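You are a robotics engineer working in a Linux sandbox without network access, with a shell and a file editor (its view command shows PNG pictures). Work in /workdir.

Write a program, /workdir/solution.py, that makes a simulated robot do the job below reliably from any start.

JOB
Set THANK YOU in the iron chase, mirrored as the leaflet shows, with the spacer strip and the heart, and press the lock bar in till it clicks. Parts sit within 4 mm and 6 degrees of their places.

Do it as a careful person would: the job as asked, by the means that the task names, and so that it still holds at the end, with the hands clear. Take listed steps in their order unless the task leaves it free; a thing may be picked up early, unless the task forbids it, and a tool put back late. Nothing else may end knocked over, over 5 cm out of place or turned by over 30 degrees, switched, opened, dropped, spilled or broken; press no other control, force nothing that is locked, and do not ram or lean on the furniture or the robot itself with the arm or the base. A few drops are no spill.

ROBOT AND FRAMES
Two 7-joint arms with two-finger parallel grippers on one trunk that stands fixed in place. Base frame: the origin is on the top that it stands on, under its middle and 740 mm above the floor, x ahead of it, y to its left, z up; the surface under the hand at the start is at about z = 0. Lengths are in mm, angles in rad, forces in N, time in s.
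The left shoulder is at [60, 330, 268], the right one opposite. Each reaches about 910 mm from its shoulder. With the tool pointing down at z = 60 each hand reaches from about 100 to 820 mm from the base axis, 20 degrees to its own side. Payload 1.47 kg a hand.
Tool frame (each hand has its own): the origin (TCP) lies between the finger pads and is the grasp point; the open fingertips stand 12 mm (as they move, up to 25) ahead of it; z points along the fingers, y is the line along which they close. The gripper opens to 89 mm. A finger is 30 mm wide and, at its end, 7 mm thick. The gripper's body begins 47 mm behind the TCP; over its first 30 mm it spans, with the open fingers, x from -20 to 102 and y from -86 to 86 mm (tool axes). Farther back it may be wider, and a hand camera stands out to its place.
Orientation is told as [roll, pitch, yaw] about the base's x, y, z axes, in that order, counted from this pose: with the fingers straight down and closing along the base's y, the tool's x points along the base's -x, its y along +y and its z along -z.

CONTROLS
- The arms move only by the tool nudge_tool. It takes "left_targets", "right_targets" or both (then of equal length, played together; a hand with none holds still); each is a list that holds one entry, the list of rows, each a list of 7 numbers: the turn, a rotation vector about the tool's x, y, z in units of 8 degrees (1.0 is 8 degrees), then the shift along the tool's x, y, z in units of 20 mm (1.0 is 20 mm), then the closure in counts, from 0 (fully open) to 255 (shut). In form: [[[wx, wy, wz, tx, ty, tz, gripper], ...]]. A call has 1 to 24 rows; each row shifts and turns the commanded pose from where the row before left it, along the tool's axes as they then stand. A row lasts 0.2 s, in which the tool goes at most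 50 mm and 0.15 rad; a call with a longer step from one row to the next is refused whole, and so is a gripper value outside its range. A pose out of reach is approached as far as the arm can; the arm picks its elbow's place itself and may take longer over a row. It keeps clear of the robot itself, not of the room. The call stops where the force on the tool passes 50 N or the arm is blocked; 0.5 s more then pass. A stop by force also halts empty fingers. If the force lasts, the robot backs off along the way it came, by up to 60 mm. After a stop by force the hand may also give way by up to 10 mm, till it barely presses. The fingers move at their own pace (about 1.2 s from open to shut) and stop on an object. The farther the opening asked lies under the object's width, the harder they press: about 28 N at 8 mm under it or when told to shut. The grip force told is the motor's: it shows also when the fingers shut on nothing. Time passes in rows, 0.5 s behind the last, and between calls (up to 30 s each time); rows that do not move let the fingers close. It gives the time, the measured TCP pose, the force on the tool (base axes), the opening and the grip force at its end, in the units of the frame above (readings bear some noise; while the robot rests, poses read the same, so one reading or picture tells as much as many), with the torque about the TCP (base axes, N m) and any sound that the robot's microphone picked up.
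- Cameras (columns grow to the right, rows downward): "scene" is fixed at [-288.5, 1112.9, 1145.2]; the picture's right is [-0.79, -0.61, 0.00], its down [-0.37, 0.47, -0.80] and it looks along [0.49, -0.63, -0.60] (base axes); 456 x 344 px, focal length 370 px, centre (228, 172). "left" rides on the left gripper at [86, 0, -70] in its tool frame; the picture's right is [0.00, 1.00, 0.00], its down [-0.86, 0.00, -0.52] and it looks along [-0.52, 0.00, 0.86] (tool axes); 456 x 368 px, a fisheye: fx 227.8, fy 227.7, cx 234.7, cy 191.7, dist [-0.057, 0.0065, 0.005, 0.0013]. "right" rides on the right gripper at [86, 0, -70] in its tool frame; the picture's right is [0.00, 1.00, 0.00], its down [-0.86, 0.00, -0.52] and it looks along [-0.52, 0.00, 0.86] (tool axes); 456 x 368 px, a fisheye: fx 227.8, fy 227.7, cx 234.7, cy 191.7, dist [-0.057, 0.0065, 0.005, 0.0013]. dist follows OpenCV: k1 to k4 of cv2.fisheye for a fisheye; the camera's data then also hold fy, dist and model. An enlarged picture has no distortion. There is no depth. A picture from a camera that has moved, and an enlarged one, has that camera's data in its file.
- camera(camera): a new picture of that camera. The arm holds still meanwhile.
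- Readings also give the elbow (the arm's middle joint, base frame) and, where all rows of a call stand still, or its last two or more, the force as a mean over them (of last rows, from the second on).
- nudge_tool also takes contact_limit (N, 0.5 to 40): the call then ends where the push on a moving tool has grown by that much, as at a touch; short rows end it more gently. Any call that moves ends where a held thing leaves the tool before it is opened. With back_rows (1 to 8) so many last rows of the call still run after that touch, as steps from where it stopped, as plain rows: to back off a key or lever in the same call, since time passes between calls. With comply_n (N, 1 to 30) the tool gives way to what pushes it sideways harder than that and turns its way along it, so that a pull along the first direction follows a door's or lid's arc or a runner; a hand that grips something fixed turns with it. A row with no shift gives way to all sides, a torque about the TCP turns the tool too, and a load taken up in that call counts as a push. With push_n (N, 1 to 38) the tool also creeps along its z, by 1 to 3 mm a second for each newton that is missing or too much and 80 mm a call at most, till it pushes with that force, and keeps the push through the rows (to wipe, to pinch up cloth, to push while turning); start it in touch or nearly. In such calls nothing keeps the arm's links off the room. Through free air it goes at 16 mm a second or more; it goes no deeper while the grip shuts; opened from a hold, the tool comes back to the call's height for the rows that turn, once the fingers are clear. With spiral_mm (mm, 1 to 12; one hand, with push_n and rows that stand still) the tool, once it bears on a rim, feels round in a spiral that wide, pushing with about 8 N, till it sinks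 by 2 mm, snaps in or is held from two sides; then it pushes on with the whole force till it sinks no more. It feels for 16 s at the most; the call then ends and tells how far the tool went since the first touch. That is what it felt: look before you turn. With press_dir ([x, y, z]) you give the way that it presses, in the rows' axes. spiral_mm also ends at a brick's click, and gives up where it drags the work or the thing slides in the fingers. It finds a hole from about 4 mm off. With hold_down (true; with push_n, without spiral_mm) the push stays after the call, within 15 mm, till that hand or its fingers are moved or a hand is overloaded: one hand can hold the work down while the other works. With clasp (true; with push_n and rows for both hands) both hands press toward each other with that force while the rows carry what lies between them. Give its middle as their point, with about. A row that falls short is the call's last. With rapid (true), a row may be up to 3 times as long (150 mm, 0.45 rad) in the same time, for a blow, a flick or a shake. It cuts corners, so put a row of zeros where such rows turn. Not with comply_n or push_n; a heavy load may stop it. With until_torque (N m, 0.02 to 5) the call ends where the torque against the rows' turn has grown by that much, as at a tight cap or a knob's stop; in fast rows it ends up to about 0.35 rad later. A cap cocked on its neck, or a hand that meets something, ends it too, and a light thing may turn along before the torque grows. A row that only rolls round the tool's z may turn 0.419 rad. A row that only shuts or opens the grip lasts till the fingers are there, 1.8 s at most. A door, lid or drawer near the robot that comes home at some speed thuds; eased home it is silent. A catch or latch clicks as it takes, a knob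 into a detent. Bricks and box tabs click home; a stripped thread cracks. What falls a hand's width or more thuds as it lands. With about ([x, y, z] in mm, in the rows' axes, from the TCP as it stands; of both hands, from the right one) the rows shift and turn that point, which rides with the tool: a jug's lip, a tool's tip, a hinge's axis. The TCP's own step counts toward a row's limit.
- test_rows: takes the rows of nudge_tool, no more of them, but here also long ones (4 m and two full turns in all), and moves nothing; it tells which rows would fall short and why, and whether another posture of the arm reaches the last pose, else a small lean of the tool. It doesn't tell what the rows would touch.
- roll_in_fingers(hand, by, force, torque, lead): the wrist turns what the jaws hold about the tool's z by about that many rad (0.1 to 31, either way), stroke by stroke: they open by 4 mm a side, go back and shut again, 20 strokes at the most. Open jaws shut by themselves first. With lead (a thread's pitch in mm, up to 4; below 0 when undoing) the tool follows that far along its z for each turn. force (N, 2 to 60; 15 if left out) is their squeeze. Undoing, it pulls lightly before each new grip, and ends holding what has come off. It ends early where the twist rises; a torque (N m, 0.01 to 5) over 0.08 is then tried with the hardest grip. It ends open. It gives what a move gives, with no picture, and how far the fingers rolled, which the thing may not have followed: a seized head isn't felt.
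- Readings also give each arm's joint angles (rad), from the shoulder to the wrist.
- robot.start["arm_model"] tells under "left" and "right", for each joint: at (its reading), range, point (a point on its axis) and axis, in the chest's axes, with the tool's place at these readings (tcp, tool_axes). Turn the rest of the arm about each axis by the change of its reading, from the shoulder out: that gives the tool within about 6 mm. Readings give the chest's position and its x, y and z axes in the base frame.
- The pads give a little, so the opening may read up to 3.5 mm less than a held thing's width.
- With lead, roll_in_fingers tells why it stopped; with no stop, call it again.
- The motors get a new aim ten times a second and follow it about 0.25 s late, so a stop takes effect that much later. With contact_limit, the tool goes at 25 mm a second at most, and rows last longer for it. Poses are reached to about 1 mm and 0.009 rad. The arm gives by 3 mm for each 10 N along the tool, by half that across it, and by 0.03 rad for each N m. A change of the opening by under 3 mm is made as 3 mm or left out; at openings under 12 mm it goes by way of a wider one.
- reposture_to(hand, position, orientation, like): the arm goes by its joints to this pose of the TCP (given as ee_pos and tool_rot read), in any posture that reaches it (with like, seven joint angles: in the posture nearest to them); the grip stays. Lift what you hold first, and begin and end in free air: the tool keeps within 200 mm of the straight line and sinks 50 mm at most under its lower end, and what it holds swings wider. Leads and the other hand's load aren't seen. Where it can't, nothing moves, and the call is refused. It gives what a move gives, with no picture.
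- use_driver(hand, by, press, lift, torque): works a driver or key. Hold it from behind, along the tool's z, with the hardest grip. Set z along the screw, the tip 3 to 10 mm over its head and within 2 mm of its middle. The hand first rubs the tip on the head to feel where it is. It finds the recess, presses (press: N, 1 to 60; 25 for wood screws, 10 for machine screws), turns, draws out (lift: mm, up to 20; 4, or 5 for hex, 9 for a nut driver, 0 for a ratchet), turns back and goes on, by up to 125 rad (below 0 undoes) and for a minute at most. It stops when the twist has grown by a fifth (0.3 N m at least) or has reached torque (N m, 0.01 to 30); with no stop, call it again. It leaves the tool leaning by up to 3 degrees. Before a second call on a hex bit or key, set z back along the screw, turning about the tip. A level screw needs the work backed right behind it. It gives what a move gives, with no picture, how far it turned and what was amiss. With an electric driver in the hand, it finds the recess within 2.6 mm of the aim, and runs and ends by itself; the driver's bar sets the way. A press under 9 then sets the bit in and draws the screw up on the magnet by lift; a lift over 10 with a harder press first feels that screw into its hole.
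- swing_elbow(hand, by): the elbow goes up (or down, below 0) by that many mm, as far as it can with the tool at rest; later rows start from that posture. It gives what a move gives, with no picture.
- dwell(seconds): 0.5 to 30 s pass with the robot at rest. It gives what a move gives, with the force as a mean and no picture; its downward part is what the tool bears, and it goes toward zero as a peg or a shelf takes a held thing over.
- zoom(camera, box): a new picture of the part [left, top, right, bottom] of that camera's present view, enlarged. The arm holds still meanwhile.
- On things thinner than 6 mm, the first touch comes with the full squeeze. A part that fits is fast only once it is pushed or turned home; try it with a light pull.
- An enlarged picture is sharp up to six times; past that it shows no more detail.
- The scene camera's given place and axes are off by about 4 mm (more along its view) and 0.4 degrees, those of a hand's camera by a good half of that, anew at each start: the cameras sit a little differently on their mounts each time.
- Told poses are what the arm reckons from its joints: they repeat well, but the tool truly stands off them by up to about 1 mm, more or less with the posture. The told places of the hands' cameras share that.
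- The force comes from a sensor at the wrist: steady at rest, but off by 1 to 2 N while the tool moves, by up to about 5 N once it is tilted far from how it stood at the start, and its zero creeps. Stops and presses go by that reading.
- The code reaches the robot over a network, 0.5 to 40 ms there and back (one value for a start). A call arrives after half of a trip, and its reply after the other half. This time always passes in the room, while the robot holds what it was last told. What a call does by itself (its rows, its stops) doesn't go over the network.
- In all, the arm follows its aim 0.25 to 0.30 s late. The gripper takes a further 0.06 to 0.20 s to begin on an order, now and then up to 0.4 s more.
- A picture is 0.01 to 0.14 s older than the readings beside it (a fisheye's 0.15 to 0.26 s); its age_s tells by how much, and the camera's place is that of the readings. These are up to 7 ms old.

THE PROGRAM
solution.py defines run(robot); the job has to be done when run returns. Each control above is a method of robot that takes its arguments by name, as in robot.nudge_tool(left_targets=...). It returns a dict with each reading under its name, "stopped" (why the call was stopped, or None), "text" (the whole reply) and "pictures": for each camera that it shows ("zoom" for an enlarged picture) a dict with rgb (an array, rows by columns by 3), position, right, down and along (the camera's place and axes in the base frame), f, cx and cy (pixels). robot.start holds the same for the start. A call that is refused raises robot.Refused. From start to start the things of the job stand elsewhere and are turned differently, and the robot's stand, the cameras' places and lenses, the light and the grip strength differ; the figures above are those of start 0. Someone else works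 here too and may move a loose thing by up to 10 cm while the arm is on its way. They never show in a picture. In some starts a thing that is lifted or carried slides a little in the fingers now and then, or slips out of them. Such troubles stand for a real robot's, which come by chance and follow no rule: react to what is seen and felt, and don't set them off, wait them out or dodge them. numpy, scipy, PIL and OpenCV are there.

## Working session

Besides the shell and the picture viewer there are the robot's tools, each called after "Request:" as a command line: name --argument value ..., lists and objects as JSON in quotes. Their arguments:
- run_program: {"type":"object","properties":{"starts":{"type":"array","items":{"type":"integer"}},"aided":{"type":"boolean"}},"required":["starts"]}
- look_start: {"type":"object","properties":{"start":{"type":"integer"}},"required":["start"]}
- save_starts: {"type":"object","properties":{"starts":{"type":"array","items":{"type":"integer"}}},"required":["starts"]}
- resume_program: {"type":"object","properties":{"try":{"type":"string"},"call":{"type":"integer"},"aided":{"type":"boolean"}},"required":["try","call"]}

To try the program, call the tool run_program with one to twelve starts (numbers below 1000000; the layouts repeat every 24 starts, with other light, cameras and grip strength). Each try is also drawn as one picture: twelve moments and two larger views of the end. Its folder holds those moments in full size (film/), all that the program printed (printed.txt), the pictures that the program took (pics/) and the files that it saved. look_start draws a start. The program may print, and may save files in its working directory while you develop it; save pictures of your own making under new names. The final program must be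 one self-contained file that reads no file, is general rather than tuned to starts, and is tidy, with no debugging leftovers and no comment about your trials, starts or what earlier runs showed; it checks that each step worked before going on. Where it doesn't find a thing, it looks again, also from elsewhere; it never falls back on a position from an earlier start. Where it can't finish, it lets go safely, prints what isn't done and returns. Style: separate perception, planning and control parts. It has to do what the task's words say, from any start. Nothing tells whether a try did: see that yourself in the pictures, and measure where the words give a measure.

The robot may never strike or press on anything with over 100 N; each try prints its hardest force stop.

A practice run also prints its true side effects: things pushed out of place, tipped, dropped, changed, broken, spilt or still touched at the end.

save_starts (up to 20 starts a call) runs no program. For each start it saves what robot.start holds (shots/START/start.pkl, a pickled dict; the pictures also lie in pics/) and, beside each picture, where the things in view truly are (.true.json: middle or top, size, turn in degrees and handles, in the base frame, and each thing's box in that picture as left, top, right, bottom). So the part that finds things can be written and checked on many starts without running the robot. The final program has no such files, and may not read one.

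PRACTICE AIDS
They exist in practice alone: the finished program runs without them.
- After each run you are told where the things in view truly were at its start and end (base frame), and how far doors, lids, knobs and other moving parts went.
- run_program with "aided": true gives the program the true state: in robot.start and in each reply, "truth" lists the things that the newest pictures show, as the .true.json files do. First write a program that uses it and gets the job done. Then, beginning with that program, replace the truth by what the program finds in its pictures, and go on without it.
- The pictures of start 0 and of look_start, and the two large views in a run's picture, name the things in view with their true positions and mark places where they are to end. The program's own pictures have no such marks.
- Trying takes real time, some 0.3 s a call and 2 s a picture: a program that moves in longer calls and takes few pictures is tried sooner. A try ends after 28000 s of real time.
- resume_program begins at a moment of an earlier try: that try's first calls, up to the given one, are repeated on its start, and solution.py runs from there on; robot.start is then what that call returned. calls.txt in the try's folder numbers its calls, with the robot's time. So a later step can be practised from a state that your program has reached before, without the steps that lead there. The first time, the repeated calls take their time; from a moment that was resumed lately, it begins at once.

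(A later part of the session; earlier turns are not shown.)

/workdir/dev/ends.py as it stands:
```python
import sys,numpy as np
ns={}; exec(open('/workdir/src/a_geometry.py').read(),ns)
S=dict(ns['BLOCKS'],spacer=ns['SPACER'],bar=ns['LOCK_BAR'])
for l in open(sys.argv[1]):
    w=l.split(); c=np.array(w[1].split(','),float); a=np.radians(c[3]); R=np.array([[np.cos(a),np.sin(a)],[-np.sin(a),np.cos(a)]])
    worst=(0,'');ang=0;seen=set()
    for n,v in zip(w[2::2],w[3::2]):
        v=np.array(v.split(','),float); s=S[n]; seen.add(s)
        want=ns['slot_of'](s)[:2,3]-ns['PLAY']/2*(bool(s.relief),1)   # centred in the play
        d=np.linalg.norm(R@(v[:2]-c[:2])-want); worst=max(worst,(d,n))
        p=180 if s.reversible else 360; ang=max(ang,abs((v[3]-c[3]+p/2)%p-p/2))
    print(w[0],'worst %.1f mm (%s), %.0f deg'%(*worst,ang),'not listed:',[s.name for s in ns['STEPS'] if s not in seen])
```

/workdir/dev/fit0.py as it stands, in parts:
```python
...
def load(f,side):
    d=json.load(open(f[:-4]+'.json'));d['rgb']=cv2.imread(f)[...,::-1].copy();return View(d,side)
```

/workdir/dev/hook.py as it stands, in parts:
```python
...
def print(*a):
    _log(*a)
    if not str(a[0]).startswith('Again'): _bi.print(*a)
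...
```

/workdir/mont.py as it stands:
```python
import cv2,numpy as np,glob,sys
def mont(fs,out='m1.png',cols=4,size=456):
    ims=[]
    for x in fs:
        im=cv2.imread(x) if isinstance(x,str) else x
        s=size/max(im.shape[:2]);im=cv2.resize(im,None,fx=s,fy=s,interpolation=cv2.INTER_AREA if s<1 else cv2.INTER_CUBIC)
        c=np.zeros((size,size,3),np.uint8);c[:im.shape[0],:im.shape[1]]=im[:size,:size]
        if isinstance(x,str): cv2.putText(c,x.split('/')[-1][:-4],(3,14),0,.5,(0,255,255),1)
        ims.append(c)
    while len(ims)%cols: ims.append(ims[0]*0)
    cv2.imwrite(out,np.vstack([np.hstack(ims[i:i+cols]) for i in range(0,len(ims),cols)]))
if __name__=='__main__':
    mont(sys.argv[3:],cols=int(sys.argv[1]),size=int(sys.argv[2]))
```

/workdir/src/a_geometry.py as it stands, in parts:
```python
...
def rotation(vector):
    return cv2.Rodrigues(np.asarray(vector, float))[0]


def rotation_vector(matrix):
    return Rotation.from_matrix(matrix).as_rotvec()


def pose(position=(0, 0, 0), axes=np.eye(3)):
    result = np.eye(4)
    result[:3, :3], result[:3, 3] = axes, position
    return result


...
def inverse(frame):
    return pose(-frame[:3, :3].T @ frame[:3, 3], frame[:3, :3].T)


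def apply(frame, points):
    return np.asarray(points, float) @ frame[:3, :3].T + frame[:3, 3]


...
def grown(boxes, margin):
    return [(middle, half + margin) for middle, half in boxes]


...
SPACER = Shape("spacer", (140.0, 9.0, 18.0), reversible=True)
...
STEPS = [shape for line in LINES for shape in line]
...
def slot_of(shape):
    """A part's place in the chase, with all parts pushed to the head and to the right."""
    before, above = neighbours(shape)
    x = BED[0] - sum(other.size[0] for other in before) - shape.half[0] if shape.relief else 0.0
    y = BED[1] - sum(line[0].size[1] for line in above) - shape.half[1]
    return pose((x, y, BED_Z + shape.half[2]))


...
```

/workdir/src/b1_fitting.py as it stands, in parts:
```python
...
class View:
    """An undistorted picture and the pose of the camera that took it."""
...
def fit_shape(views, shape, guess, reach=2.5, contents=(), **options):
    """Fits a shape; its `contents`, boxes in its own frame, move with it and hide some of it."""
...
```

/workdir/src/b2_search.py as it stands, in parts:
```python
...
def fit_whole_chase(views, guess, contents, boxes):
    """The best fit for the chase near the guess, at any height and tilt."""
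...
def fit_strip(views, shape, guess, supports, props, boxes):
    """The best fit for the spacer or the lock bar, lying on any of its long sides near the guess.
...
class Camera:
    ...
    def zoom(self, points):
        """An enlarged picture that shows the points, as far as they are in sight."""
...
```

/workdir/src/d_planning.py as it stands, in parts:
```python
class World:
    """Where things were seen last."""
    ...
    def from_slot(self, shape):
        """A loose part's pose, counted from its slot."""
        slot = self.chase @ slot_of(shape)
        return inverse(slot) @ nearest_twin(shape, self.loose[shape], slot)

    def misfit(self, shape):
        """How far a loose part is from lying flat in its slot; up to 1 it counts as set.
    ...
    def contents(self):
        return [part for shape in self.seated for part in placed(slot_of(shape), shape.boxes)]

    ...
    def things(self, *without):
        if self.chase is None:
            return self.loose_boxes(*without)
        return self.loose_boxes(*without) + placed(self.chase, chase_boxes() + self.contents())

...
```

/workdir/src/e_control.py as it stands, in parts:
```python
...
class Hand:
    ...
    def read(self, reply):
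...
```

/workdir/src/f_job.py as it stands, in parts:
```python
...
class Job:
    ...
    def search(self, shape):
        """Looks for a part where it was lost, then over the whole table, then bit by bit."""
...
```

View /workdir/m1.png

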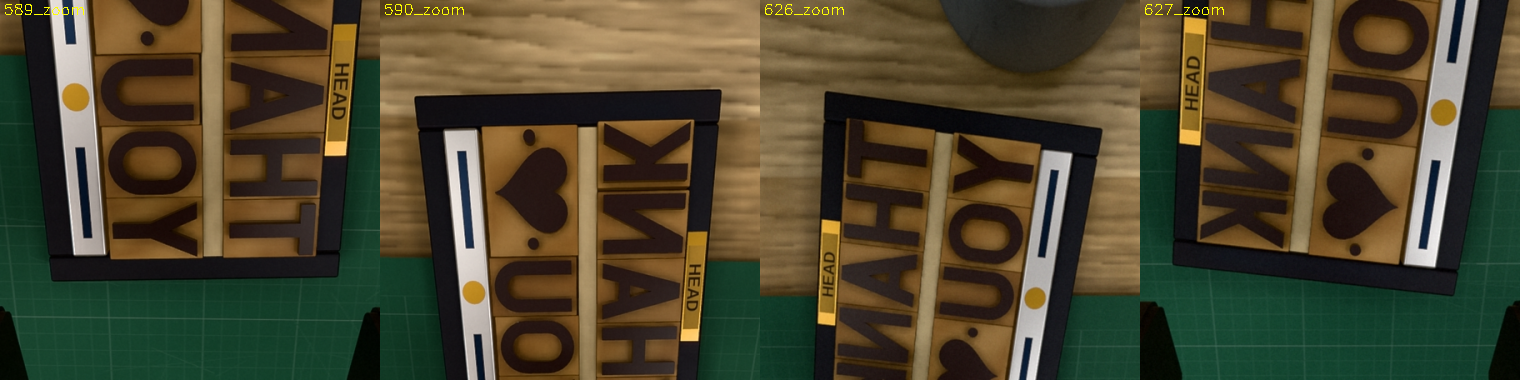

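Request:
run_program --starts '[236,237,238,239,240,241,242,243,244,245,246,247]' --aided false

```text
start 236: the program ran to its end; ended at 819 s after 539 calls; force stops 0; side effects: none; picture: runs/060_start236/film.png
truly, at the start (base frame, mm): iron chase middle [303.0, 17.0, 18.0], turned -163.0 degrees; letter t block middle [494.0, 321.0, 20.0], turned -67.0 degrees; letter h block middle [375.0, -110.0, 20.0], turned 98.0 degrees; letter a block middle [200.0, 331.0, 17.0], turned 70.0 degrees; letter n block middle [201.0, 197.0, 18.0], turned -62.0 degrees; letter k block middle [295.0, 546.0, 20.0], turned -155.0 degrees; letter y block middle [323.0, 272.0, 20.0], turned 94.0 degrees; letter o block middle [217.0, 516.0, 20.0], turned 82.0 degrees; letter u block middle [218.0, -343.0, 20.0], turned 17.0 degrees; heart block middle [530.0, -178.0, 16.0], turned -10.0 degrees; spacer strip middle [351.0, 160.0, 17.0], turned 155.0 degrees; lock bar middle [419.0, 353.0, 16.0], turned 79.0 degrees; wood type leaflet middle [634.0, 290.0, 133.0], turned -90.0 degrees; letter l block middle [360.0, 460.0, 20.0], turned -100.0 degrees; green work mat middle [360.0, 100.0, 4.0], turned -90.0 degrees; letter e block middle [275.0, 320.0, 20.0], turned -86.0 degrees
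truly, at the end (base frame, mm): iron chase middle [303.0, 17.0, 18.0], turned -163.0 degrees; letter t block middle [258.0, -33.0, 24.0], turned -163.0 degrees; letter h block middle [284.0, -25.0, 24.0], turned -163.0 degrees; letter a block middle [312.0, -16.0, 24.0], turned -163.0 degrees; letter n block middle [340.0, -7.0, 24.0], turned 17.0 degrees; letter k block middle [367.0, 1.0, 24.0], turned -163.0 degrees; letter y block middle [244.0, 16.0, 24.0], turned -163.0 degrees; letter o block middle [272.0, 25.0, 24.0], turned -163.0 degrees; letter u block middle [300.0, 33.0, 24.0], turned -163.0 degrees; heart block middle [339.0, 45.0, 24.0], turned -163.0 degrees; spacer strip middle [305.0, 8.0, 21.0], turned -163.0 degrees; lock bar middle [289.0, 62.0, 23.0], turned -163.0 degrees
Again: the arm does not get there.
THANK YOU is set and locked.

start 237: the program ran to its end; ended at 963 s after 669 calls; force stops 0; side effects: none; picture: runs/060_start237/film.png
truly, at the start (base frame, mm): iron chase middle [172.0, 198.0, 18.0], turned 89.0 degrees; letter t block middle [164.0, 417.0, 20.0], turned 4.0 degrees; letter h block middle [279.0, -25.0, 20.0], turned 86.0 degrees; letter a block middle [371.0, 559.0, 20.0], turned -97.0 degrees; letter n block middle [198.0, 28.0, 20.0], turned -112.0 degrees; letter k block middle [450.0, 579.0, 20.0], turned -170.0 degrees; letter y block middle [334.0, 620.0, 20.0], turned 93.0 degrees; letter o block middle [250.0, 639.0, 20.0], turned 13.0 degrees; heart block middle [349.0, -81.0, 20.0], turned 168.0 degrees; spacer strip middle [384.0, 297.0, 17.0], turned -87.0 degrees; lock bar middle [375.0, 426.0, 16.0], turned -156.0 degrees; till plug middle [770.0, -380.0, 186.0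], turned 90.0 degrees; outlet box middle [770.0, -380.0, 172.0], turned 90.0 degrees; letter l block middle [310.0, 560.0, 20.0], turned -100.0 degrees; wood type leaflet middle [584.0, 390.0, 133.0], turned -90.0 degrees; letter e block middle [225.0, 420.0, 20.0], turned -86.0 degrees
truly, at the end (base frame, mm): iron chase middle [172.0, 199.0, 18.0], turned 89.0 degrees; letter t block middle [138.0, 257.0, 24.0], turned 89.0 degrees; letter h block middle [138.0, 229.0, 24.0], turned 89.0 degrees; letter a block middle [137.0, 200.0, 24.0], turned 89.0 degrees; letter n block middle [137.0, 171.0, 24.0], turned -91.0 degrees; letter k block middle [137.0, 143.0, 24.0], turned 89.0 degrees; letter y block middle [189.0, 255.0, 24.0], turned 89.0 degrees; letter o block middle [189.0, 225.0, 24.0], turned -91.0 degrees; letter u block middle [189.0, 196.0, 24.0], turned 89.0 degrees; heart block middle [188.0, 156.0, 24.0], turned 89.0 degrees; spacer strip middle [163.0, 200.0, 21.0], turned -91.0 degrees; lock bar middle [219.0, 198.0, 23.0], turned -91.0 degrees; letter l block middle [310.0, 560.0, 20.0], turned -100.0 degrees
Again: the arm does not get there.
Again: the arm does not get there.
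Again: the H does not lie right in its slot.
Again: the spacer is not where it was.
THANK YOU is set and locked.

start 238: the program ran to its end; ended at 878 s after 589 calls; force stops 0; side effects: none; picture: runs/060_start238/film.png
truly, at the start (base frame, mm): iron chase middle [302.0, -9.0, 18.0], turned 77.0 degrees; letter t block middle [199.0, 302.0, 17.0], turned 50.0 degrees; letter h block middle [458.0, -447.0, 20.0], turned 65.0 degrees; letter a block middle [493.0, 253.0, 20.0], turned -2.0 degrees; letter n block middle [152.0, -34.0, 12.0], turned 178.0 degrees; letter k block middle [362.0, 133.0, 20.0], turned -18.0 degrees; letter y block middle [474.0, 184.0, 20.0], turned 159.0 degrees; letter o block middle [215.0, 200.0, 20.0], turned 20.0 degrees; letter u block middle [234.0, -452.0, 20.0], turned -67.0 degrees; heart block middle [364.0, -297.0, 20.0], turned -99.0 degrees; spacer strip middle [504.0, 373.0, 17.0], turned 101.0 degrees; lock bar middle [417.0, 404.0, 16.0], turned -89.0 degrees; wood type leaflet middle [640.0, 149.0, 133.0], turned -89.0 degrees; letter e block middle [275.0, 170.0, 20.0], turned -86.0 degrees; letter l block middle [360.0, 310.0, 20.0], turned -100.0 degrees; green work mat middle [360.0, -50.0, 4.0], turned -90.0 degrees
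truly, at the end (base frame, mm): iron chase middle [302.0, -8.0, 18.0], turned 77.0 degrees; letter t block middle [281.0, 55.0, 24.0], turned 77.0 degrees; letter h block middle [275.0, 28.0, 24.0], turned 77.0 degrees; letter a block middle [269.0, 0.0, 24.0], turned 77.0 degrees; letter n block middle [263.0, -29.0, 24.0], turned -103.0 degrees; letter k block middle [257.0, -56.0, 24.0], turned 77.0 degrees; letter y block middle [331.0, 43.0, 24.0], turned 77.0 degrees; letter o block middle [324.0, 15.0, 24.0], turned 77.0 degrees; letter u block middle [318.0, -14.0, 24.0], turned 77.0 degrees; heart block middle [309.0, -54.0, 24.0], turned 77.0 degrees; spacer strip middle [294.0, -6.0, 21.0], turned 77.0 degrees; lock bar middle [348.0, -18.0, 23.0], turned -103.0 degrees
Again: the T is not where it was.
Again: the A does not lie right in its slot.
Again: the Y slipped out.
THANK YOU is set and locked.

start 239: the program ran to its end; ended at 756 s after 533 calls; force stops 0; side effects: none; picture: runs/060_start239/film.png
truly, at the start (base frame, mm): iron chase middle [218.0, 58.0, 18.0], turned 23.0 degrees; letter t block middle [359.0, 195.0, 20.0], turned -11.0 degrees; letter h block middle [491.0, -81.0, 20.0], turned -24.0 degrees; letter a block middle [349.0, 562.0, 20.0], turned 86.0 degrees; letter n block middle [206.0, 267.0, 20.0], turned -32.0 degrees; letter k block middle [194.0, 474.0, 18.0], turned 69.0 degrees; letter y block middle [477.0, 291.0, 20.0], turned -142.0 degrees; letter o block middle [485.0, 449.0, 20.0], turned 101.0 degrees; letter u block middle [308.0, -75.0, 20.0], turned 59.0 degrees; heart block middle [492.0, -180.0, 20.0], turned 28.0 degrees; spacer strip middle [200.0, 386.0, 17.0],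 turned 3.0 degrees; lock bar middle [425.0, 553.0, 16.0], turned 104.0 degrees; green work mat middle [353.0, 113.0, 4.0], turned -90.0 degrees; outlet box middle [820.0, -20.0, 172.0], turned 90.0 degrees; wood type leaflet middle [637.0, 321.0, 133.0], turned -92.0 degrees; letter l block middle [353.0, 473.0, 20.0], turned -100.0 degrees
truly, at the end (base frame, mm): iron chase middle [219.0, 58.0, 18.0], turned 23.0 degrees; letter t block middle [258.0, 112.0, 24.0], turned 23.0 degrees; letter h block middle [233.0, 101.0, 24.0], turned -157.0 degrees; letter a block middle [206.0, 90.0, 24.0], turned 23.0 degrees; letter n block middle [179.0, 79.0, 24.0], turned 23.0 degrees; letter k block middle [153.0, 68.0, 24.0], turned 23.0 degrees; letter y block middle [277.0, 65.0, 24.0], turned 23.0 degrees; letter o block middle [250.0, 53.0, 24.0], turned 23.0 degrees; letter u block middle [224.0, 42.0, 24.0], turned 23.0 degrees; heart block middle [186.0, 26.0, 24.0], turned 23.0 degrees; spacer strip middle [216.0, 67.0, 21.0], turned 23.0 degrees; lock bar middle [237.0, 15.0, 23.0], turned -157.0 degrees
Again: the H slipped out.
Again: the arm does not get there.
Again: the K is not where it was.
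THANK YOU is set and locked.

start 240: the program ran to its end; ended at 1453 s after 1039 calls; force stops 0; side effects: none; picture: runs/060_start240/film.png
truly, at the start (base frame, mm): iron chase middle [295.0, 150.0, 18.0], turned -90.0 degrees; letter t block middle [494.0, 337.0, 20.0], turned -112.0 degrees; letter h block middle [349.0, -5.0, 20.0], turned -102.0 degrees; letter a block middle [195.0, 473.0, 16.0], turned -158.0 degrees; letter n block middle [137.0, 35.0, 12.0], turned -172.0 degrees; letter k block middle [221.0, 561.0, 20.0], turned 134.0 degrees; letter y block middle [339.0, 359.0, 20.0], turned -84.0 degrees; letter o block middle [416.0, 303.0, 20.0], turned -75.0 degrees; letter u block middle [238.0, -94.0, 20.0], turned -6.0 degrees; heart block middle [357.0, -91.0, 20.0], turned -75.0 degrees; spacer strip middle [207.0, 305.0, 17.0], turned 158.0 degrees; lock bar middle [399.0, 413.0, 16.0], turned 90.0 degrees; letter e block middle [275.0, 370.0, 20.0], turned -86.0 degrees; letter l block middle [360.0, 510.0, 20.0], turned -100.0 degrees; green work mat middle [360.0, 150.0, 4.0], turned -90.0 degrees; receipt printer plug middle [820.0, -20.0, 186.0], turned 90.0 degrees
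truly, at the end (base frame, mm): iron chase middle [295.0, 150.0, 18.0], turned -90.0 degrees; letter t block middle [329.0, 93.0, 24.0], turned -90.0 degrees; letter h block middle [329.0, 120.0, 24.0], turned 90.0 degrees; letter a block middle [329.0, 149.0, 24.0], turned -90.0 degrees; letter n block middle [329.0, 179.0, 24.0], turned 90.0 degrees; letter k block middle [329.0, 207.0, 24.0], turned -90.0 degrees; letter y block middle [278.0, 93.0, 24.0], turned -90.0 degrees; letter o block middle [278.0, 123.0, 24.0], turned 90.0 degrees; letter u block middle [278.0, 152.0, 24.0], turned -90.0 degrees; heart block middle [278.0, 193.0, 24.0], turned -90.0 degrees; spacer strip middle [304.0, 149.0, 21.0], turned -90.0 degrees; lock bar middle [248.0, 150.0, 23.0], turned -90.0 degrees
Again: the spacer does not go in.
Again: the O does not go in.
Again: the O does not go in.
Again: the arm does not get there.
Again: the arm does not get there.
Again: the U does not go in.
Again: the U does not go in.
Again: the spacer does not lie right in its slot.
Again: there is no way to take the spacer.
Again: the U does not go in.
Again: the U does not go in.
Again: the U does not go in.
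THANK YOU is set and locked.

start 241: the program ran to its end; ended at 971 s after 637 calls; force stops 0; side effects: none; picture: runs/060_start241/film.png
truly, at the start (base frame, mm): iron chase middle [190.0, 101.0, 18.0], turned -7.0 degrees; letter t block middle [152.0, 613.0, 18.0], turned -155.0 degrees; letter h block middle [375.0, 117.0, 20.0], turned 157.0 degrees; letter a block middle [447.0, 300.0, 20.0], turned -145.0 degrees; letter n block middle [89.0, 226.0, 12.0], turned -163.0 degrees; letter k block middle [314.0, 624.0, 20.0], turned -139.0 degrees; letter y block middle [226.0, 585.0, 20.0], turned 157.0 degrees; letter o block middle [447.0, 566.0, 20.0], turned -71.0 degrees; letter u block middle [147.0, -174.0, 17.0], turned 138.0 degrees; heart block middle [312.0, -87.0, 20.0], turned -62.0 degrees; spacer strip middle [381.0, 225.0, 17.0], turned 104.0 degrees; lock bar middle [447.0, 456.0, 16.0], turned 100.0 degrees; letter l block middle [310.0, 560.0, 20.0], turned -100.0 degrees; letter e block middle [225.0, 420.0, 20.0], turned -86.0 degrees; wood type leaflet middle [584.0, 390.0, 133.0], turned -90.0 degrees; green work mat middle [310.0, 200.0, 4.0], turned -90.0 degrees
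truly, at the end (base frame, mm): iron chase middle [190.0, 101.0, 18.0], turned -7.0 degrees; letter t block middle [251.0, 128.0, 24.0], turned -7.0 degrees; letter h block middle [224.0, 131.0, 24.0], turned -7.0 degrees; letter a block middle [195.0, 135.0, 24.0], turned -7.0 degrees; letter n block middle [166.0, 138.0, 24.0], turned 173.0 degrees; letter k block middle [138.0, 142.0, 24.0], turned -7.0 degrees; letter y block middle [245.0, 78.0, 24.0], turned -7.0 degrees; letter o block middle [215.0, 81.0, 24.0], turned 173.0 degrees; letter u block middle [186.0, 85.0, 24.0], turned -7.0 degrees; heart block middle [146.0, 90.0, 24.0], turned -7.0 degrees; spacer strip middle [192.0, 110.0, 21.0], turned -7.0 degrees; lock bar middle [185.0, 54.0, 23.0], turned 173.0 degrees; letter l block middle [310.0, 560.0, 20.0], turned -100.0 degrees
Again: the Y slipped out.
Again: the lock bar slipped out.
THANK YOU is set and locked.

start 242: the program ran to its end; ended at 918 s after 622 calls; force stops 0; side effects: none; picture: runs/060_start242/film.png
truly, at the start (base frame, mm): iron chase middle [207.0, 140.0, 17.0], turned -95.0 degrees; letter t block middle [226.0, 587.0, 20.0], turned -41.0 degrees; letter h block middle [359.0, -22.0, 20.0], turned 124.0 degrees; letter a block middle [200.0, 338.0, 17.0], turned -44.0 degrees; letter n block middle [275.0, 300.0, 20.0], turned -94.0 degrees; letter k block middle [335.0, 421.0, 20.0], turned 163.0 degrees; letter y block middle [401.0, 195.0, 20.0], turned 163.0 degrees; letter o block middle [492.0, 379.0, 20.0], turned -125.0 degrees; heart block middle [486.0, 19.0, 20.0], turned -134.0 degrees; spacer strip middle [192.0, 474.0, 5.0], turned 93.0 degrees; lock bar middle [469.0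, 524.0, 16.0], turned -137.0 degrees; green work mat middle [360.0, 150.0, 4.0], turned -90.0 degrees; letter l block middle [360.0, 510.0, 20.0], turned -100.0 degrees; letter e block middle [275.0, 370.0, 20.0], turned -86.0 degrees; wood type leaflet middle [634.0, 340.0, 133.0], turned -90.0 degrees; receipt printer plug middle [820.0, -20.0, 186.0], turned 90.0 degrees
truly, at the end (base frame, mm): iron chase middle [206.0, 140.0, 17.0], turned -95.0 degrees; letter t block middle [235.0, 79.0, 26.0], turned -95.0 degrees; letter h block middle [237.0, 107.0, 26.0], turned -95.0 degrees; letter a block middle [239.0, 136.0, 27.0], turned -95.0 degrees; letter n block middle [242.0, 165.0, 27.0], turned -95.0 degrees; letter k block middle [244.0, 193.0, 27.0], turned -95.0 degrees; letter y block middle [184.0, 84.0, 21.0], turned -95.0 degrees; letter o block middle [187.0, 114.0, 21.0], turned -95.0 degrees; letter u block middle [189.0, 143.0, 22.0], turned -95.0 degrees; heart block middle [192.0, 183.0, 22.0], turned -95.0 degrees; spacer strip middle [214.0, 138.0, 22.0], turned -95.0 degrees; lock bar middle [159.0, 143.0, 17.0], turned -95.0 degrees
Again: the arm does not get there.
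Again: the arm does not get there.
THANK YOU is set and locked.

start 243: the program ran to its end; ended at 894 s after 595 calls; force stops 0; side effects: none; picture: runs/060_start243/film.png
truly, at the start (base frame, mm): iron chase middle [261.0, -17.0, 18.0], turned -22.0 degrees; letter t block middle [336.0, 206.0, 20.0], turned -98.0 degrees; letter h block middle [405.0, -335.0, 20.0], turned 143.0 degrees; letter a block middle [380.0, 481.0, 20.0], turned 9.0 degrees; letter n block middle [196.0, 124.0, 17.0], turned 140.0 degrees; letter k block middle [442.0, 219.0, 20.0], turned 102.0 degrees; letter y block middle [491.0, 93.0, 20.0], turned 89.0 degrees; letter o block middle [209.0, 367.0, 20.0], turned -178.0 degrees; letter u block middle [294.0, -408.0, 20.0], turned 149.0 degrees; heart block middle [501.0, -39.0, 20.0], turned 51.0 degrees; spacer strip middle [415.0, 98.0, 17.0], turned -116.0 degrees; lock bar middle [461.0, 461.0, 16.0], turned 93.0 degrees; letter e block middle [273.0, 268.0, 20.0], turned -85.0 degrees; letter l block middle [355.0, 409.0, 20.0], turned -99.0 degrees; green work mat middle [361.0, 49.0, 4.0], turned -89.0 degrees; wood type leaflet middle [643.0, 273.0, 133.0], turned -90.0 degrees
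truly, at the end (base frame, mm): iron chase middle [262.0, -18.0, 18.0], turned -22.0 degrees; letter t block middle [328.0, -7.0, 24.0], turned -22.0 degrees; letter h block middle [302.0, 3.0, 24.0], turned -22.0 degrees; letter a block middle [275.0, 14.0, 24.0], turned -22.0 degrees; letter n block middle [248.0, 25.0, 24.0], turned -22.0 degrees; letter k block middle [222.0, 35.0, 24.0], turned -22.0 degrees; letter y block middle [308.0, -54.0, 24.0], turned -22.0 degrees; letter o block middle [281.0, -43.0, 24.0], turned 158.0 degrees; letter u block middle [254.0, -32.0, 24.0], turned -22.0 degrees; heart block middle [216.0, -17.0, 24.0], turned -22.0 degrees; spacer strip middle [266.0, -10.0, 21.0], turned 158.0 degrees; lock bar middle [244.0, -61.0, 23.0], turned -22.0 degrees
Again: the fingers missed the A.
Again: the fingers missed the A.
Again: the fingers missed the A.
Again: the K slipped out.
THANK YOU is set and locked.

start 244: the program ran to its end; ended at 759 s after 506 calls; force stops 0; side effects: none; picture: runs/060_start244/film.png
truly, at the start (base frame, mm): iron chase middle [234.0, 99.0, 18.0], turned -90.0 degrees; letter t block middle [230.0, 232.0, 20.0], turned 128.0 degrees; letter h block middle [371.0, -164.0, 20.0], turned -32.0 degrees; letter a block middle [195.0, 310.0, 18.0], turned -43.0 degrees; letter n block middle [304.0, -57.0, 20.0], turned -38.0 degrees; letter k block middle [440.0, 378.0, 20.0], turned -59.0 degrees; letter y block middle [366.0, 250.0, 20.0], turned -138.0 degrees; letter o block middle [383.0, 92.0, 20.0], turned -69.0 degrees; heart block middle [537.0, -45.0, 16.0], turned -61.0 degrees; spacer strip middle [492.0, 207.0, 17.0], turned 89.0 degrees; lock bar middle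 [433.0, 484.0, 16.0], turned 109.0 degrees; green work mat middle [356.0, 67.0, 4.0], turned -90.0 degrees; letter l block middle [354.0, 427.0, 20.0], turned -99.0 degrees; wood type leaflet middle [626.0, 247.0, 133.0], turned -91.0 degrees; letter e block middle [270.0, 286.0, 20.0], turned -85.0 degrees; receipt printer plug middle [820.0, -120.0, 186.0], turned 90.0 degrees
truly, at the end (base frame, mm): iron chase middle [234.0, 99.0, 18.0], turned -90.0 degrees; letter t block middle [269.0, 42.0, 24.0], turned -90.0 degrees; letter h block middle [269.0, 69.0, 24.0], turned 90.0 degrees; letter a block middle [269.0, 98.0, 24.0], turned -90.0 degrees; letter n block middle [268.0, 128.0, 24.0], turned 90.0 degrees; letter k block middle [268.0, 155.0, 24.0], turned -90.0 degrees; letter y block middle [218.0, 42.0, 24.0], turned -90.0 degrees; letter o block middle [218.0, 72.0, 24.0], turned 90.0 degrees; letter u block middle [217.0, 101.0, 24.0], turned -90.0 degrees; heart block middle [217.0, 141.0, 24.0], turned -90.0 degrees; spacer strip middle [243.0, 98.0, 21.0], turned -90.0 degrees; lock bar middle [187.0, 99.0, 23.0], turned 90.0 degrees
THANK YOU is set and locked.

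start 245: the program ran to its end; ended at 707 s after 515 calls; force stops 0; side effects: none; picture: runs/060_start245/film.png
truly, at the start (base frame, mm): iron chase middle [238.0, -11.0, 18.0], turned 75.0 degrees; letter t block middle [487.0, 394.0, 20.0], turned -72.0 degrees; letter h block middle [533.0, 38.0, 15.0], turned 151.0 degrees; letter a block middle [295.0, 551.0, 20.0], turned -26.0 degrees; letter n block middle [294.0, 274.0, 20.0], turned 22.0 degrees; letter k block middle [223.0, 451.0, 20.0], turned 9.0 degrees; letter y block middle [392.0, 296.0, 20.0], turned 37.0 degrees; letter o block middle [492.0, 481.0, 20.0], turned -115.0 degrees; letter u block middle [296.0, -326.0, 16.0], turned -4.0 degrees; heart block middle [482.0, -41.0, 20.0], turned -123.0 degrees; spacer strip middle [472.0, 176.0, 17.0], turned 66.0 degrees; lock bar middle [440.0, 500.0, 19.0], turned -95.0 degrees; wood type leaflet middle [634.0, 340.0, 133.0], turned -90.0 degrees; letter l block middle [360.0, 510.0, 20.0], turned -100.0 degrees; green work mat middle [360.0, 150.0, 4.0], turned -90.0 degrees; letter e block middle [275.0, 370.0, 20.0], turned -86.0 degrees
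truly, at the end (base frame, mm): iron chase middle [238.0, -11.0, 18.0], turned 75.0 degrees; letter t block middle [220.0, 53.0, 24.0], turned 75.0 degrees; letter h block middle [213.0, 26.0, 24.0], turned 75.0 degrees; letter a block middle [205.0, -2.0, 24.0], turned 75.0 degrees; letter n block middle [198.0, -30.0, 24.0], turned 75.0 degrees; letter k block middle [190.0, -57.0, 24.0], turned 75.0 degrees; letter y block middle [269.0, 39.0, 24.0], turned 75.0 degrees; letter o block middle [261.0, 11.0, 24.0], turned -105.0 degrees; letter u block middle [254.0, -18.0, 24.0], turned 75.0 degrees; heart block middle [243.0, -57.0, 24.0], turned 75.0 degrees; spacer strip middle [230.0, -8.0, 21.0], turned 75.0 degrees; lock bar middle [284.0, -23.0, 23.0], turned -105.0 degrees
Again: the lock bar does not go in.
THANK YOU is set and locked.

start 246: the program ran to its end; ended at 913 s after 576 calls; force stops 0; side effects: none; picture: runs/060_start246/film.png
truly, at the start (base frame, mm): iron chase middle [151.0, -498.0, 17.0], turned 167.0 degrees; letter h block middle [448.0, -343.0, 20.0], turned 91.0 degrees; letter a block middle [167.0, 184.0, 20.0], turned 121.0 degrees; letter n block middle [154.0, -73.0, 20.0], turned 16.0 degrees; letter k block middle [226.0, 217.0, 20.0], turned -2.0 degrees; letter y block middle [148.0, 61.0, 20.0], turned -136.0 degrees; letter o block middle [276.0, 23.0, 20.0], turned 99.0 degrees; letter u block middle [240.0, -644.0, 20.0], turned 24.0 degrees; heart block middle [346.0, -358.0, 20.0], turned -63.0 degrees; spacer strip middle [408.0, -132.0, 17.0], turned -128.0 degrees; lock bar middle [382.0, 150.0, 16.0], turned -121.0 degrees; wood type leaflet middle [588.0, -22.0, 133.0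], turned -91.0 degrees; green work mat middle [303.0, -220.0, 4.0], turned -89.0 degrees; cake seal box middle [819.0, -16.0, 193.0], turned -85.0 degrees; letter e block middle [213.0, -2.0, 20.0], turned -85.0 degrees; butterfly seal box middle [822.0, -241.0, 192.0], turned -92.0 degrees
truly, at the end (base frame, mm): iron chase middle [149.0, -499.0, 17.0], turned 167.0 degrees; letter t block middle [86.0, -519.0, 18.0], turned 167.0 degrees; letter h block middle [112.0, -525.0, 20.0], turned -13.0 degrees; letter a block middle [141.0, -532.0, 22.0], turned 167.0 degrees; letter n block middle [169.0, -538.0, 24.0], turned -13.0 degrees; letter k block middle [196.0, -544.0, 26.0], turned 167.0 degrees; letter y block middle [98.0, -470.0, 19.0], turned 167.0 degrees; letter o block middle [126.0, -476.0, 21.0], turned 167.0 degrees; letter u block middle [154.0, -483.0, 23.0], turned 167.0 degrees; heart block middle [194.0, -491.0, 26.0], turned 167.0 degrees; spacer strip middle [146.0, -507.0, 20.0], turned -13.0 degrees; lock bar middle [159.0, -453.0, 23.0], turned 167.0 degrees
Again: the A slipped out.
Again: the A is not where it was.
Again: the lock bar slipped out.
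THANK YOU is set and locked.

start 247: the program ran to its end; ended at 876 s after 573 calls; force stops 0; side effects: none; picture: runs/060_start247/film.png
truly, at the start (base frame, mm): iron chase middle [217.0, 5.0, 18.0], turned -177.0 degrees; letter t block middle [293.0, 162.0, 20.0], turned 39.0 degrees; letter h block middle [403.0, -112.0, 20.0], turned -1.0 degrees; letter a block middle [152.0, 219.0, 18.0], turned 49.0 degrees; letter n block middle [185.0, 131.0, 20.0], turned 46.0 degrees; letter k block middle [440.0, 313.0, 20.0], turned 166.0 degrees; letter y block middle [293.0, 290.0, 20.0], turned 69.0 degrees; letter o block middle [285.0, 418.0, 20.0], turned 45.0 degrees; letter u block middle [227.0, -354.0, 20.0], turned -88.0 degrees; heart block middle [384.0, -284.0, 20.0], turned -44.0 degrees; spacer strip middle [162.0, 419.0, 17.0], turned 168.0 degrees; lock bar middle [388.0, 184.0, 16.0], turned 119.0 degrees; wood type leaflet middle [582.0, 179.0, 133.0], turned -93.0 degrees; green work mat middle [310.0, 0.0, 4.0], turned -90.0 degrees; receipt printer plug middle [770.0, -170.0, 186.0], turned 90.0 degrees; letter l block middle [310.0, 360.0, 20.0], turned -100.0 degrees
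truly, at the end (base frame, mm): iron chase middle [217.0, 5.0, 18.0], turned -177.0 degrees; letter t block middle [162.0, -33.0, 24.0], turned -177.0 degrees; letter h block middle [189.0, -31.0, 24.0], turned -177.0 degrees; letter a block middle [218.0, -29.0, 24.0], turned -177.0 degrees; letter n block middle [247.0, -28.0, 24.0], turned -177.0 degrees; letter k block middle [276.0, -26.0, 24.0], turned -177.0 degrees; letter y block middle [160.0, 18.0, 24.0], turned -177.0 degrees; letter o block middle [189.0, 20.0, 24.0], turned 3.0 degrees; letter u block middle [218.0, 22.0, 24.0], turned -177.0 degrees; heart block middle [259.0, 24.0, 24.0], turned -177.0 degrees; spacer strip middle [217.0, -4.0, 21.0], turned 3.0 degrees; lock bar middle [214.0, 52.0, 23.0], turned -177.0 degrees
Again: the T is not where it was.
Again: the arm does not get there.
THANK YOU is set and locked.
```

```bash
cd /workdir && cat > dev/ends/060.txt <<'EOF'
236 303,17,18,-163 T 258,-33,24,-163 H 284,-25,24,-163 A 312,-16,24,-163 N 340,-7,24,17 K 367,1,24,-163 Y 244,16,24,-163 O 272,25,24,-163 U 300,33,24,-163 heart 339,45,24,-163 spacer 305,8,21,-163 bar 289,62,23,-163
237 172,199,18,89 T 138,257,24,89 H 138,229,24,89 A 137,200,24,89 N 137,171,24,-91 K 137,143,24,89 Y 189,255,24,89 O 189,225,24,-91 U 189,196,24,89 heart 188,156,24,89 spacer 163,200,21,-91 bar 219,198,23,-91
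238 302,-8,18,77 T 281,55,24,77 H 275,28,24,77 A 269,0,24,77 N 263,-29,24,-103 K 257,-56,24,77 Y 331,43,24,77 O 324,15,24,77 U 318,-14,24,77 heart 309,-54,24,77 spacer 294,-6,21,77 bar 348,-18,23,-103
239 219,58,18,23 T 258,112,24,23 H 233,101,24,-157 A 206,90,24,23 N 179,79,24,23 K 153,68,24,23 Y 277,65,24,23 O 250,53,24,23 U 224,42,24,23 heart 186,26,24,23 spacer 216,67,21,23 bar 237,15,23,-157
240 295,150,18,-90 T 329,93,24,-90 H 329,120,24,90 A 329,149,24,-90 N 329,179,24,90 K 329,207,24,-90 Y 278,93,24,-90 O 278,123,24,90 U 278,152,24,-90 heart 278,193,24,-90 spacer 304,149,21,-90 bar 248,150,23,-90
241 190,101,18,-7 T 251,128,24,-7 H 224,131,24,-7 A 195,135,24,-7 N 166,138,24,173 K 138,142,24,-7 Y 245,78,24,-7 O 215,81,24,173 U 186,85,24,-7 heart 146,90,24,-7 spacer 192,110,21,-7 bar 185,54,23,173
242 206,140,17,-95 T 235,79,26,-95 H 237,107,26,-95 A 239,136,27,-95 N 242,165,27,-95 K 244,193,27,-95 Y 184,84,21,-95 O 187,114,21,-95 U 189,143,22,-95 heart 192,183,22,-95 spacer 214,138,22,-95 bar 159,143,17,-95
243 262,-18,18,-22 T 328,-7,24,-22 H 302,3,24,-22 A 275,14,24,-22 N 248,25,24,-22 K 222,35,24,-22 Y 308,-54,24,-22 O 281,-43,24,158 U 254,-32,24,-22 heart 216,-17,24,-22 spacer 266,-10,21,158 bar 244,-61,23,-22
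244 234,99,18,-90 T 269,42,24,-90 H 269,69,24,90 A 269,98,24,-90 N 268,128,24,90 K 268,155,24,-90 Y 218,42,24,-90 O 218,72,24,90 U 217,101,24,-90 heart 217,141,24,-90 spacer 243,98,21,-90 bar 187,99,23,90
245 238,-11,18,75 T 220,53,24,75 H 213,26,24,75 A 205,-2,24,75 N 198,-30,24,75 K 190,-57,24,75 Y 269,39,24,75 O 261,11,24,-105 U 254,-18,24,75 heart 243,-57,24,75 spacer 230,-8,21,75 bar 284,-23,23,-105
246 149,-499,17,167 T 86,-519,18,167 H 112,-525,20,-13 A 141,-532,22,167 N 169,-538,24,-13 K 196,-544,26,167 Y 98,-470,19,167 O 126,-476,21,167 U 154,-483,23,167 heart 194,-491,26,167 spacer 146,-507,20,-13 bar 159,-453,23,167
247 217,5,18,-177 T 162,-33,24,-177 H 189,-31,24,-177 A 218,-29,24,-177 N 247,-28,24,-177 K 276,-26,24,-177 Y 160,18,24,-177 O 189,20,24,3 U 218,22,24,-177 heart 259,24,24,-177 spacer 217,-4,21,3 bar 214,52,23,-177
EOF
python3 dev/ends.py dev/ends/060.txt; cat runs/059_*/printed.txt runs/060_*/printed.txt | sed -E 's/the (T|H|A|N|K|Y|O|U|heart|spacer|lock bar)( |\.)/the X\2/' | sort | uniq -c | sort -rn; echo tries with slips: $(grep -l "slipped out" runs/059_*/printed.txt runs/060_*/printed.txt | wc -l); ls runs/060_start240/film; python3 - <<'EOF'
import glob
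from mont import mont
p=sorted(glob.glob('runs/060_start240/pics/*zoom.png'),key=lambda x:int(x.split('/')[-1].split('_')[0]))
calls=[l.split() for l in open('runs/060_start240/calls.txt')]
z=[i for i,c in enumerate(calls) if c[3]=='zoom']; p=p[-len(z):]
# runs of exactly four zooms between moves: held part twice or once, then the chase
groups=[];cur=[]
for k,i in enumerate(z):
    if cur and i!=z[k-1]+1: groups.append(cur);cur=[]
    cur.append(k)
hov=[g for g in groups if len(g)==3]
print([(calls[z[g[0]]][0]) for g in hov])
sel=[g for g in hov if int(calls[z[g[0]]][0])>400][2::8][:3]
mont([p[k] for g in sel for k in g]+p[-15:-13],cols=6,size=250)
EOF
```

```text
236 worst 1.8 mm (H), 0 deg not listed: []
237 worst 1.8 mm (T), 0 deg not listed: []
238 worst 1.7 mm (O), 0 deg not listed: []
239 worst 1.7 mm (N), 0 deg not listed: []
240 worst 1.4 mm (spacer), 0 deg not listed: []
241 worst 2.1 mm (Y), 0 deg not listed: []
242 worst 2.0 mm (Y), 0 deg not listed: []
243 worst 1.6 mm (U), 0 deg not listed: []
244 worst 2.0 mm (Y), 0 deg not listed: []
245 worst 1.4 mm (O), 0 deg not listed: []
246 worst 1.7 mm (U), 0 deg not listed: []
247 worst 1.6 mm (N), 0 deg not listed: []
     25 Again: the arm does not get there.
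     24 THANK YOU is set and locked.
     12 Again: the X slipped out.
      9 Again: the X is not where it was.
      9 Again: the X does not go in.
      5 Again: the fingers missed the X.
      4 Again: the X does not lie right in its slot.
      3 Again: the arm was held up.
      2 Again: the X has slid too far in the fingers.
      1 Again: there is no way to take the X.
      1 Again: something lies where the X was to go.
tries with slips: 9
00_0s.png
01_64s.png
02_117s.png
03_164s.png
04_233s.png
05_329s.png
06_512s.png
07_707s.png
08_873s.png
09_1033s.png
10_1276s.png
11_1453s.png
['53', '68', '83', '98', '113', '129', '144', '158', '172', '190', '302', '317', '332', '339', '346', '390', '397', '404', '472', '487', '506', '513', '520', '568', '575', '582', '676', '683', '690', '738', '745', '752', '801', '808', '815', '863', '870', '884', '898']
```

View /workdir/m1.png

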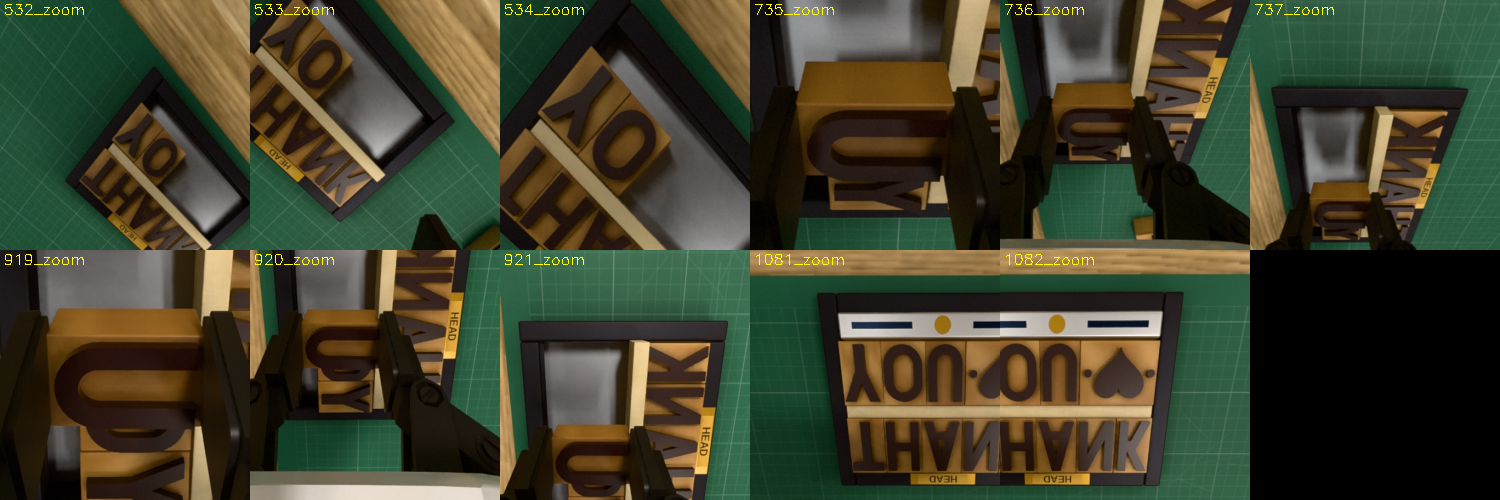

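```bash
cd /workdir && python3 - <<'EOF'
import glob,re,numpy as np
for name in ('spacer','lock bar'):
    rows=[]
    for f in glob.glob('runs/0[2-5]*/log.txt'):
        for l in open(f):
            m=re.search(r'SEATED '+name+r' misfit \S+ \[(\S+) (\S+) (\S+) r\[(.*?)\]',l)
            if m: rows.append([*map(float,m.groups()[:3]),*map(float,m.group(4).split()),f[5:17]])
    a=np.array([r[:6] for r in rows]); print(name,len(a))
    print(' z',np.percentile(a[:,2],[0,2,50,98,100]).round(1),' |pitch|',np.percentile(abs(a[:,4]),[50,90,98,100]).round(1))
    print(' ',[(r[6],r[2],r[4]) for r in sorted(rows,key=lambda r:-abs(r[4]))[:5]])
EOF
cat > dev/t57.py <<'EOF'
import sys; sys.path.insert(0,'/workdir/dev')
from lib import *
d='runs/060_start240/'
p=sorted(glob.glob(d+'pics/*zoom.png'),key=lambda x:int(x.split('/')[-1].split('_')[0]))
calls=[l.split() for l in open(d+'calls.txt')]
z=[i for i,c in enumerate(calls) if c[3]=='zoom']; p=p[-len(z):]
groups=[];cur=[]
for k,i in enumerate(z):
    if cur and i!=z[k-1]+1: groups.append(cur);cur=[]
    cur.append(k)
def view(f):
    j=json.load(open(f[:-4]+'.json')); j['rgb']=cv2.imread(f)[...,::-1]; return View(j)
w=World([0,0]); w.mat=(pose((360,150,4)),np.array([150,460,4.]))
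out=[]
for g in groups:
    n=int(calls[z[g[0]]][0])
    if 200<n<1030 and len(g)>=4:
        vs=[view(p[k]) for k in g[:2]]
        w.seated={s:0 for s in STEPS[:5]}
        c=fit_whole_chase(vs,pose((295,150,17.5),rotation(-np.pi/2*Z)),grown(w.contents(),1.5),[])
        if c.score<0.7: continue
        w.chase=c.frame; th=w.things(SPACER)
        f=fit_strip(vs,SPACER,w.chase@slot_of(SPACER),w.supports,th,th); w.loose={SPACER:f.frame}; r=w.from_slot(SPACER)
        print(n,len(g),f'{c.score:.2f} {f.score:.2f}',r[:3,3].round(1),np.degrees(rotation_vector(r[:3,:3])).round(1),f'{w.misfit(SPACER):.2f}'); w.loose={}
        if len(out)<6: out.append(p[g[1]])
mont(out,cols=6,size=260)
EOF
python3 dev/t57.py; grep -n "^BED\|^PLAY\|^RIM_HEIGHT\|^BED_Z" src/a_geometry.py
```

```text
spacer 156
 z [-0.1 -0.   0.1  0.1  0.1]  |pitch| [0.  0.  0.2 0.3]
  [('025_start117', 0.06, -0.3), ('025_start117', 0.1, -0.3), ('021_start9/l', 0.09, -0.2), ('021_start9/l', 0.13, -0.2), ('048_start174', 0.07, -0.1)]
lock bar 99
 z [-0.2 -0.1 -0.   0.1  0.1]  |pitch| [0.1 0.2 0.2 0.5]
  [('025_start117', 0.04, -0.5), ('031_start146', 0.01, -0.2), ('031_start156', -0.15, -0.2), ('025_start119', -0.01, 0.2), ('021_start16/', -0.01, -0.2)]
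210 4 0.86 0.56 [-3.9 -0.9 -0.1] [0.  0.5 1.1] 0.39
254 7 0.92 0.72 [-1.3 -8.7 -4.5] [-90.   -0.2   0.2] 7.14
263 5 0.91 0.56 [ 0.7 -7.1 -0. ] [-0.  0. -2.] 2.02
284 4 0.94 0.80 [-1.2  0.1  0. ] [ 0.  -0.  -0.1] 0.12
369 10 0.89 0.97 [-2.1 -0.4 18.1] [ 0.2 12.7  0.3] 2.78
425 10 0.84 0.98 [-1.2 -0.3 17.2] [-0.2 13.5  0.4] 2.65
542 11 0.91 0.99 [-1.  -0.4 16.2] [-0.4 12.9  0.5] 2.50
604 9 0.90 0.97 [-4.2 -0.3 15.6] [0.7 6.4 0. ] 2.40
616 4 0.85 0.72 [-0.6  0.1  0. ] [-0.   0.   0.2] 0.06
654 4 0.83 0.76 [-4.4  0.  -0. ] [-0.  -0.   0.5] 0.44
660 4 0.84 0.79 [-0.6  0.2  0. ] [-0.   0.   0.2] 0.06
712 11 0.85 0.98 [-1.6 -0.4 18.2] [-0.5 12.8  0.4] 2.80
775 11 0.84 0.80 [-0.8  0.  -0. ] [ 0. -0.  0.] 0.08
837 11 0.84 0.98 [-1.3 -0.3 18.7] [-0.4 12.9  0.3] 2.88
915 13 0.87 0.90 [ 0.2  0.2 -0. ] [-0. -0.  0.] 0.06
1002 4 0.73 0.87 [ 0.1  0.3 -0. ] [-0. -0.  0.] 0.09
199:BED = np.array([71.15, 55.15])          # half the room inside the chase
200:BED_Z = 4.0 - CHASE.half[2]             # its floor, from the chase's middle
201:RIM_HEIGHT = 15.0                       # over the floor
211:PLAY = 2 * BED - (SPACER.size[0], sum(line[0].size[1] for line in LINES))
```

View /workdir/m1.png

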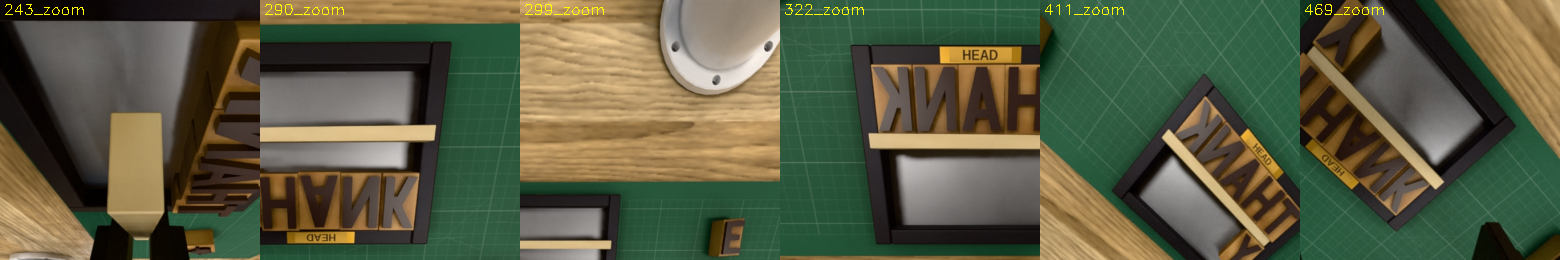

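```bash
cd /workdir && python3 - <<'EOF'
src=open('dev/t57.py').read().split("out=[]")[0]
exec(src)
ims=[]
for g in groups:
    n=int(calls[z[g[0]]][0])
    if n in (284,369,604):
        vs=[view(p[k]) for k in g[:2]]
        w.seated={s:0 for s in STEPS[:5]}
        c=fit_whole_chase(vs,pose((295,150,17.5),rotation(-np.pi/2*Z)),grown(w.contents(),1.5),[]); w.chase=c.frame; th=w.things(SPACER)
        slot=w.chase@slot_of(SPACER); print(n,'eye',apply(inverse(slot),vs[0].eye).round())
        for x,zz,pt in ((0,0,0),(-3,7.6,.107),(3,7.6,-.107),(-1,17,.22)):
            for sl in ((6,6,.3,.005,.005,.1),(6,6,6,.1,.1,.1)):
                f=fit_shape(vs,SPACER,slot@pose((x,0,zz),rotation(pt*Y)),boxes=th,slack=sl); r=inverse(slot)@f.frame
                print(f'   {f.score:.2f} ev{f.evidence:.0f} n{f.count}',r[:3,3].round(1),np.degrees(rotation_vector(r[:3,:3])).round(1),end=' | ')
            print()
        if n!=604: ims+=[v.rgb.astype(np.uint8)[...,::-1].copy() for v in vs]
mont(ims,cols=4,size=400)
EOF
```

```text
284 eye [  1.  -9. 192.]
   0.80 ev21 n70 [-1.2  0.1  0. ] [ 0.  -0.  -0.1] |    0.93 ev43 n98 [-2.6  0.3  8.2] [ 0.8  4.5 -0.2] | 
   0.80 ev30 n100 [-2.4  0.2  7.7] [ 0.   6.1 -0.2] |    0.97 ev43 n93 [-0.8  0.2  9.8] [0.8 9.7 0.1] | 
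   0.64 ev14 n96 [ 3.  -0.2  7.6] [ 0.  -6.1 -0.3] |    0.78 ev28 n97 [ 2.3 -0.1 14.2] [ 1.4  0.6 -0.3] | 
   0.93 ev42 n98 [-1.3 -0.4 17. ] [ 0.  12.6  0.3] |    0.97 ev46 n97 [-1.5 -0.2 14.9] [ 0.9 12.   0.2] | 
369 eye [ -3.  -8. 199.]
   0.62 ev17 n136 [-1.  -0.1  0. ] [ 0.  -0.   0.2] |    0.88 ev49 n128 [-1.4  0.5  9.4] [ 2.6  8.  -0.1] | 
   0.73 ev29 n128 [-2.4  0.3  7.5] [-0.   6.1 -0.1] |    0.95 ev57 n126 [ 0.4  0.2 12.7] [ 2.2 13.5  0.1] | 
   0.58 ev12 n136 [ 1.4 -0.3  7.4] [ 0.  -6.1 -0.1] |    0.73 ev31 n136 [ 1.8 -0.2 17.6] [ 1.8  1.5 -0.3] | 
   0.97 ev64 n136 [-1.8 -0.4 17.1] [ 0.  12.6  0.3] |    0.97 ev63 n134 [-1.6 -0.3 17.3] [ 0.7 13.1  0.3] | 
604 eye [ -3.  -9. 199.]
   0.62 ev12 n98 [-0.7 -0.1  0. ] [ 0.  -0.   0.2] |    0.94 ev43 n98 [-1.7  0.2  8.4] [ 0.8  5.8 -0. ] | 
   0.78 ev26 n94 [-2.   0.1  7.5] [ 0.   6.1 -0.1] |    0.98 ev46 n95 [-0.2 -0.  10.5] [ 0.6 10.5  0.3] | 
   0.62 ev12 n98 [ 2.6 -0.2  7.6] [ 0.  -6.1 -0. ] |    0.69 ev19 n98 [ 2.2  0.  10.5] [ 0.7 -2.6 -0.6] | 
   0.97 ev46 n98 [-1.8 -0.5 17.3] [ 0.  12.5  0.4] |    0.98 ev47 n98 [-2.1 -0.6 16.9] [-0.5 11.5  0.4] | 
```

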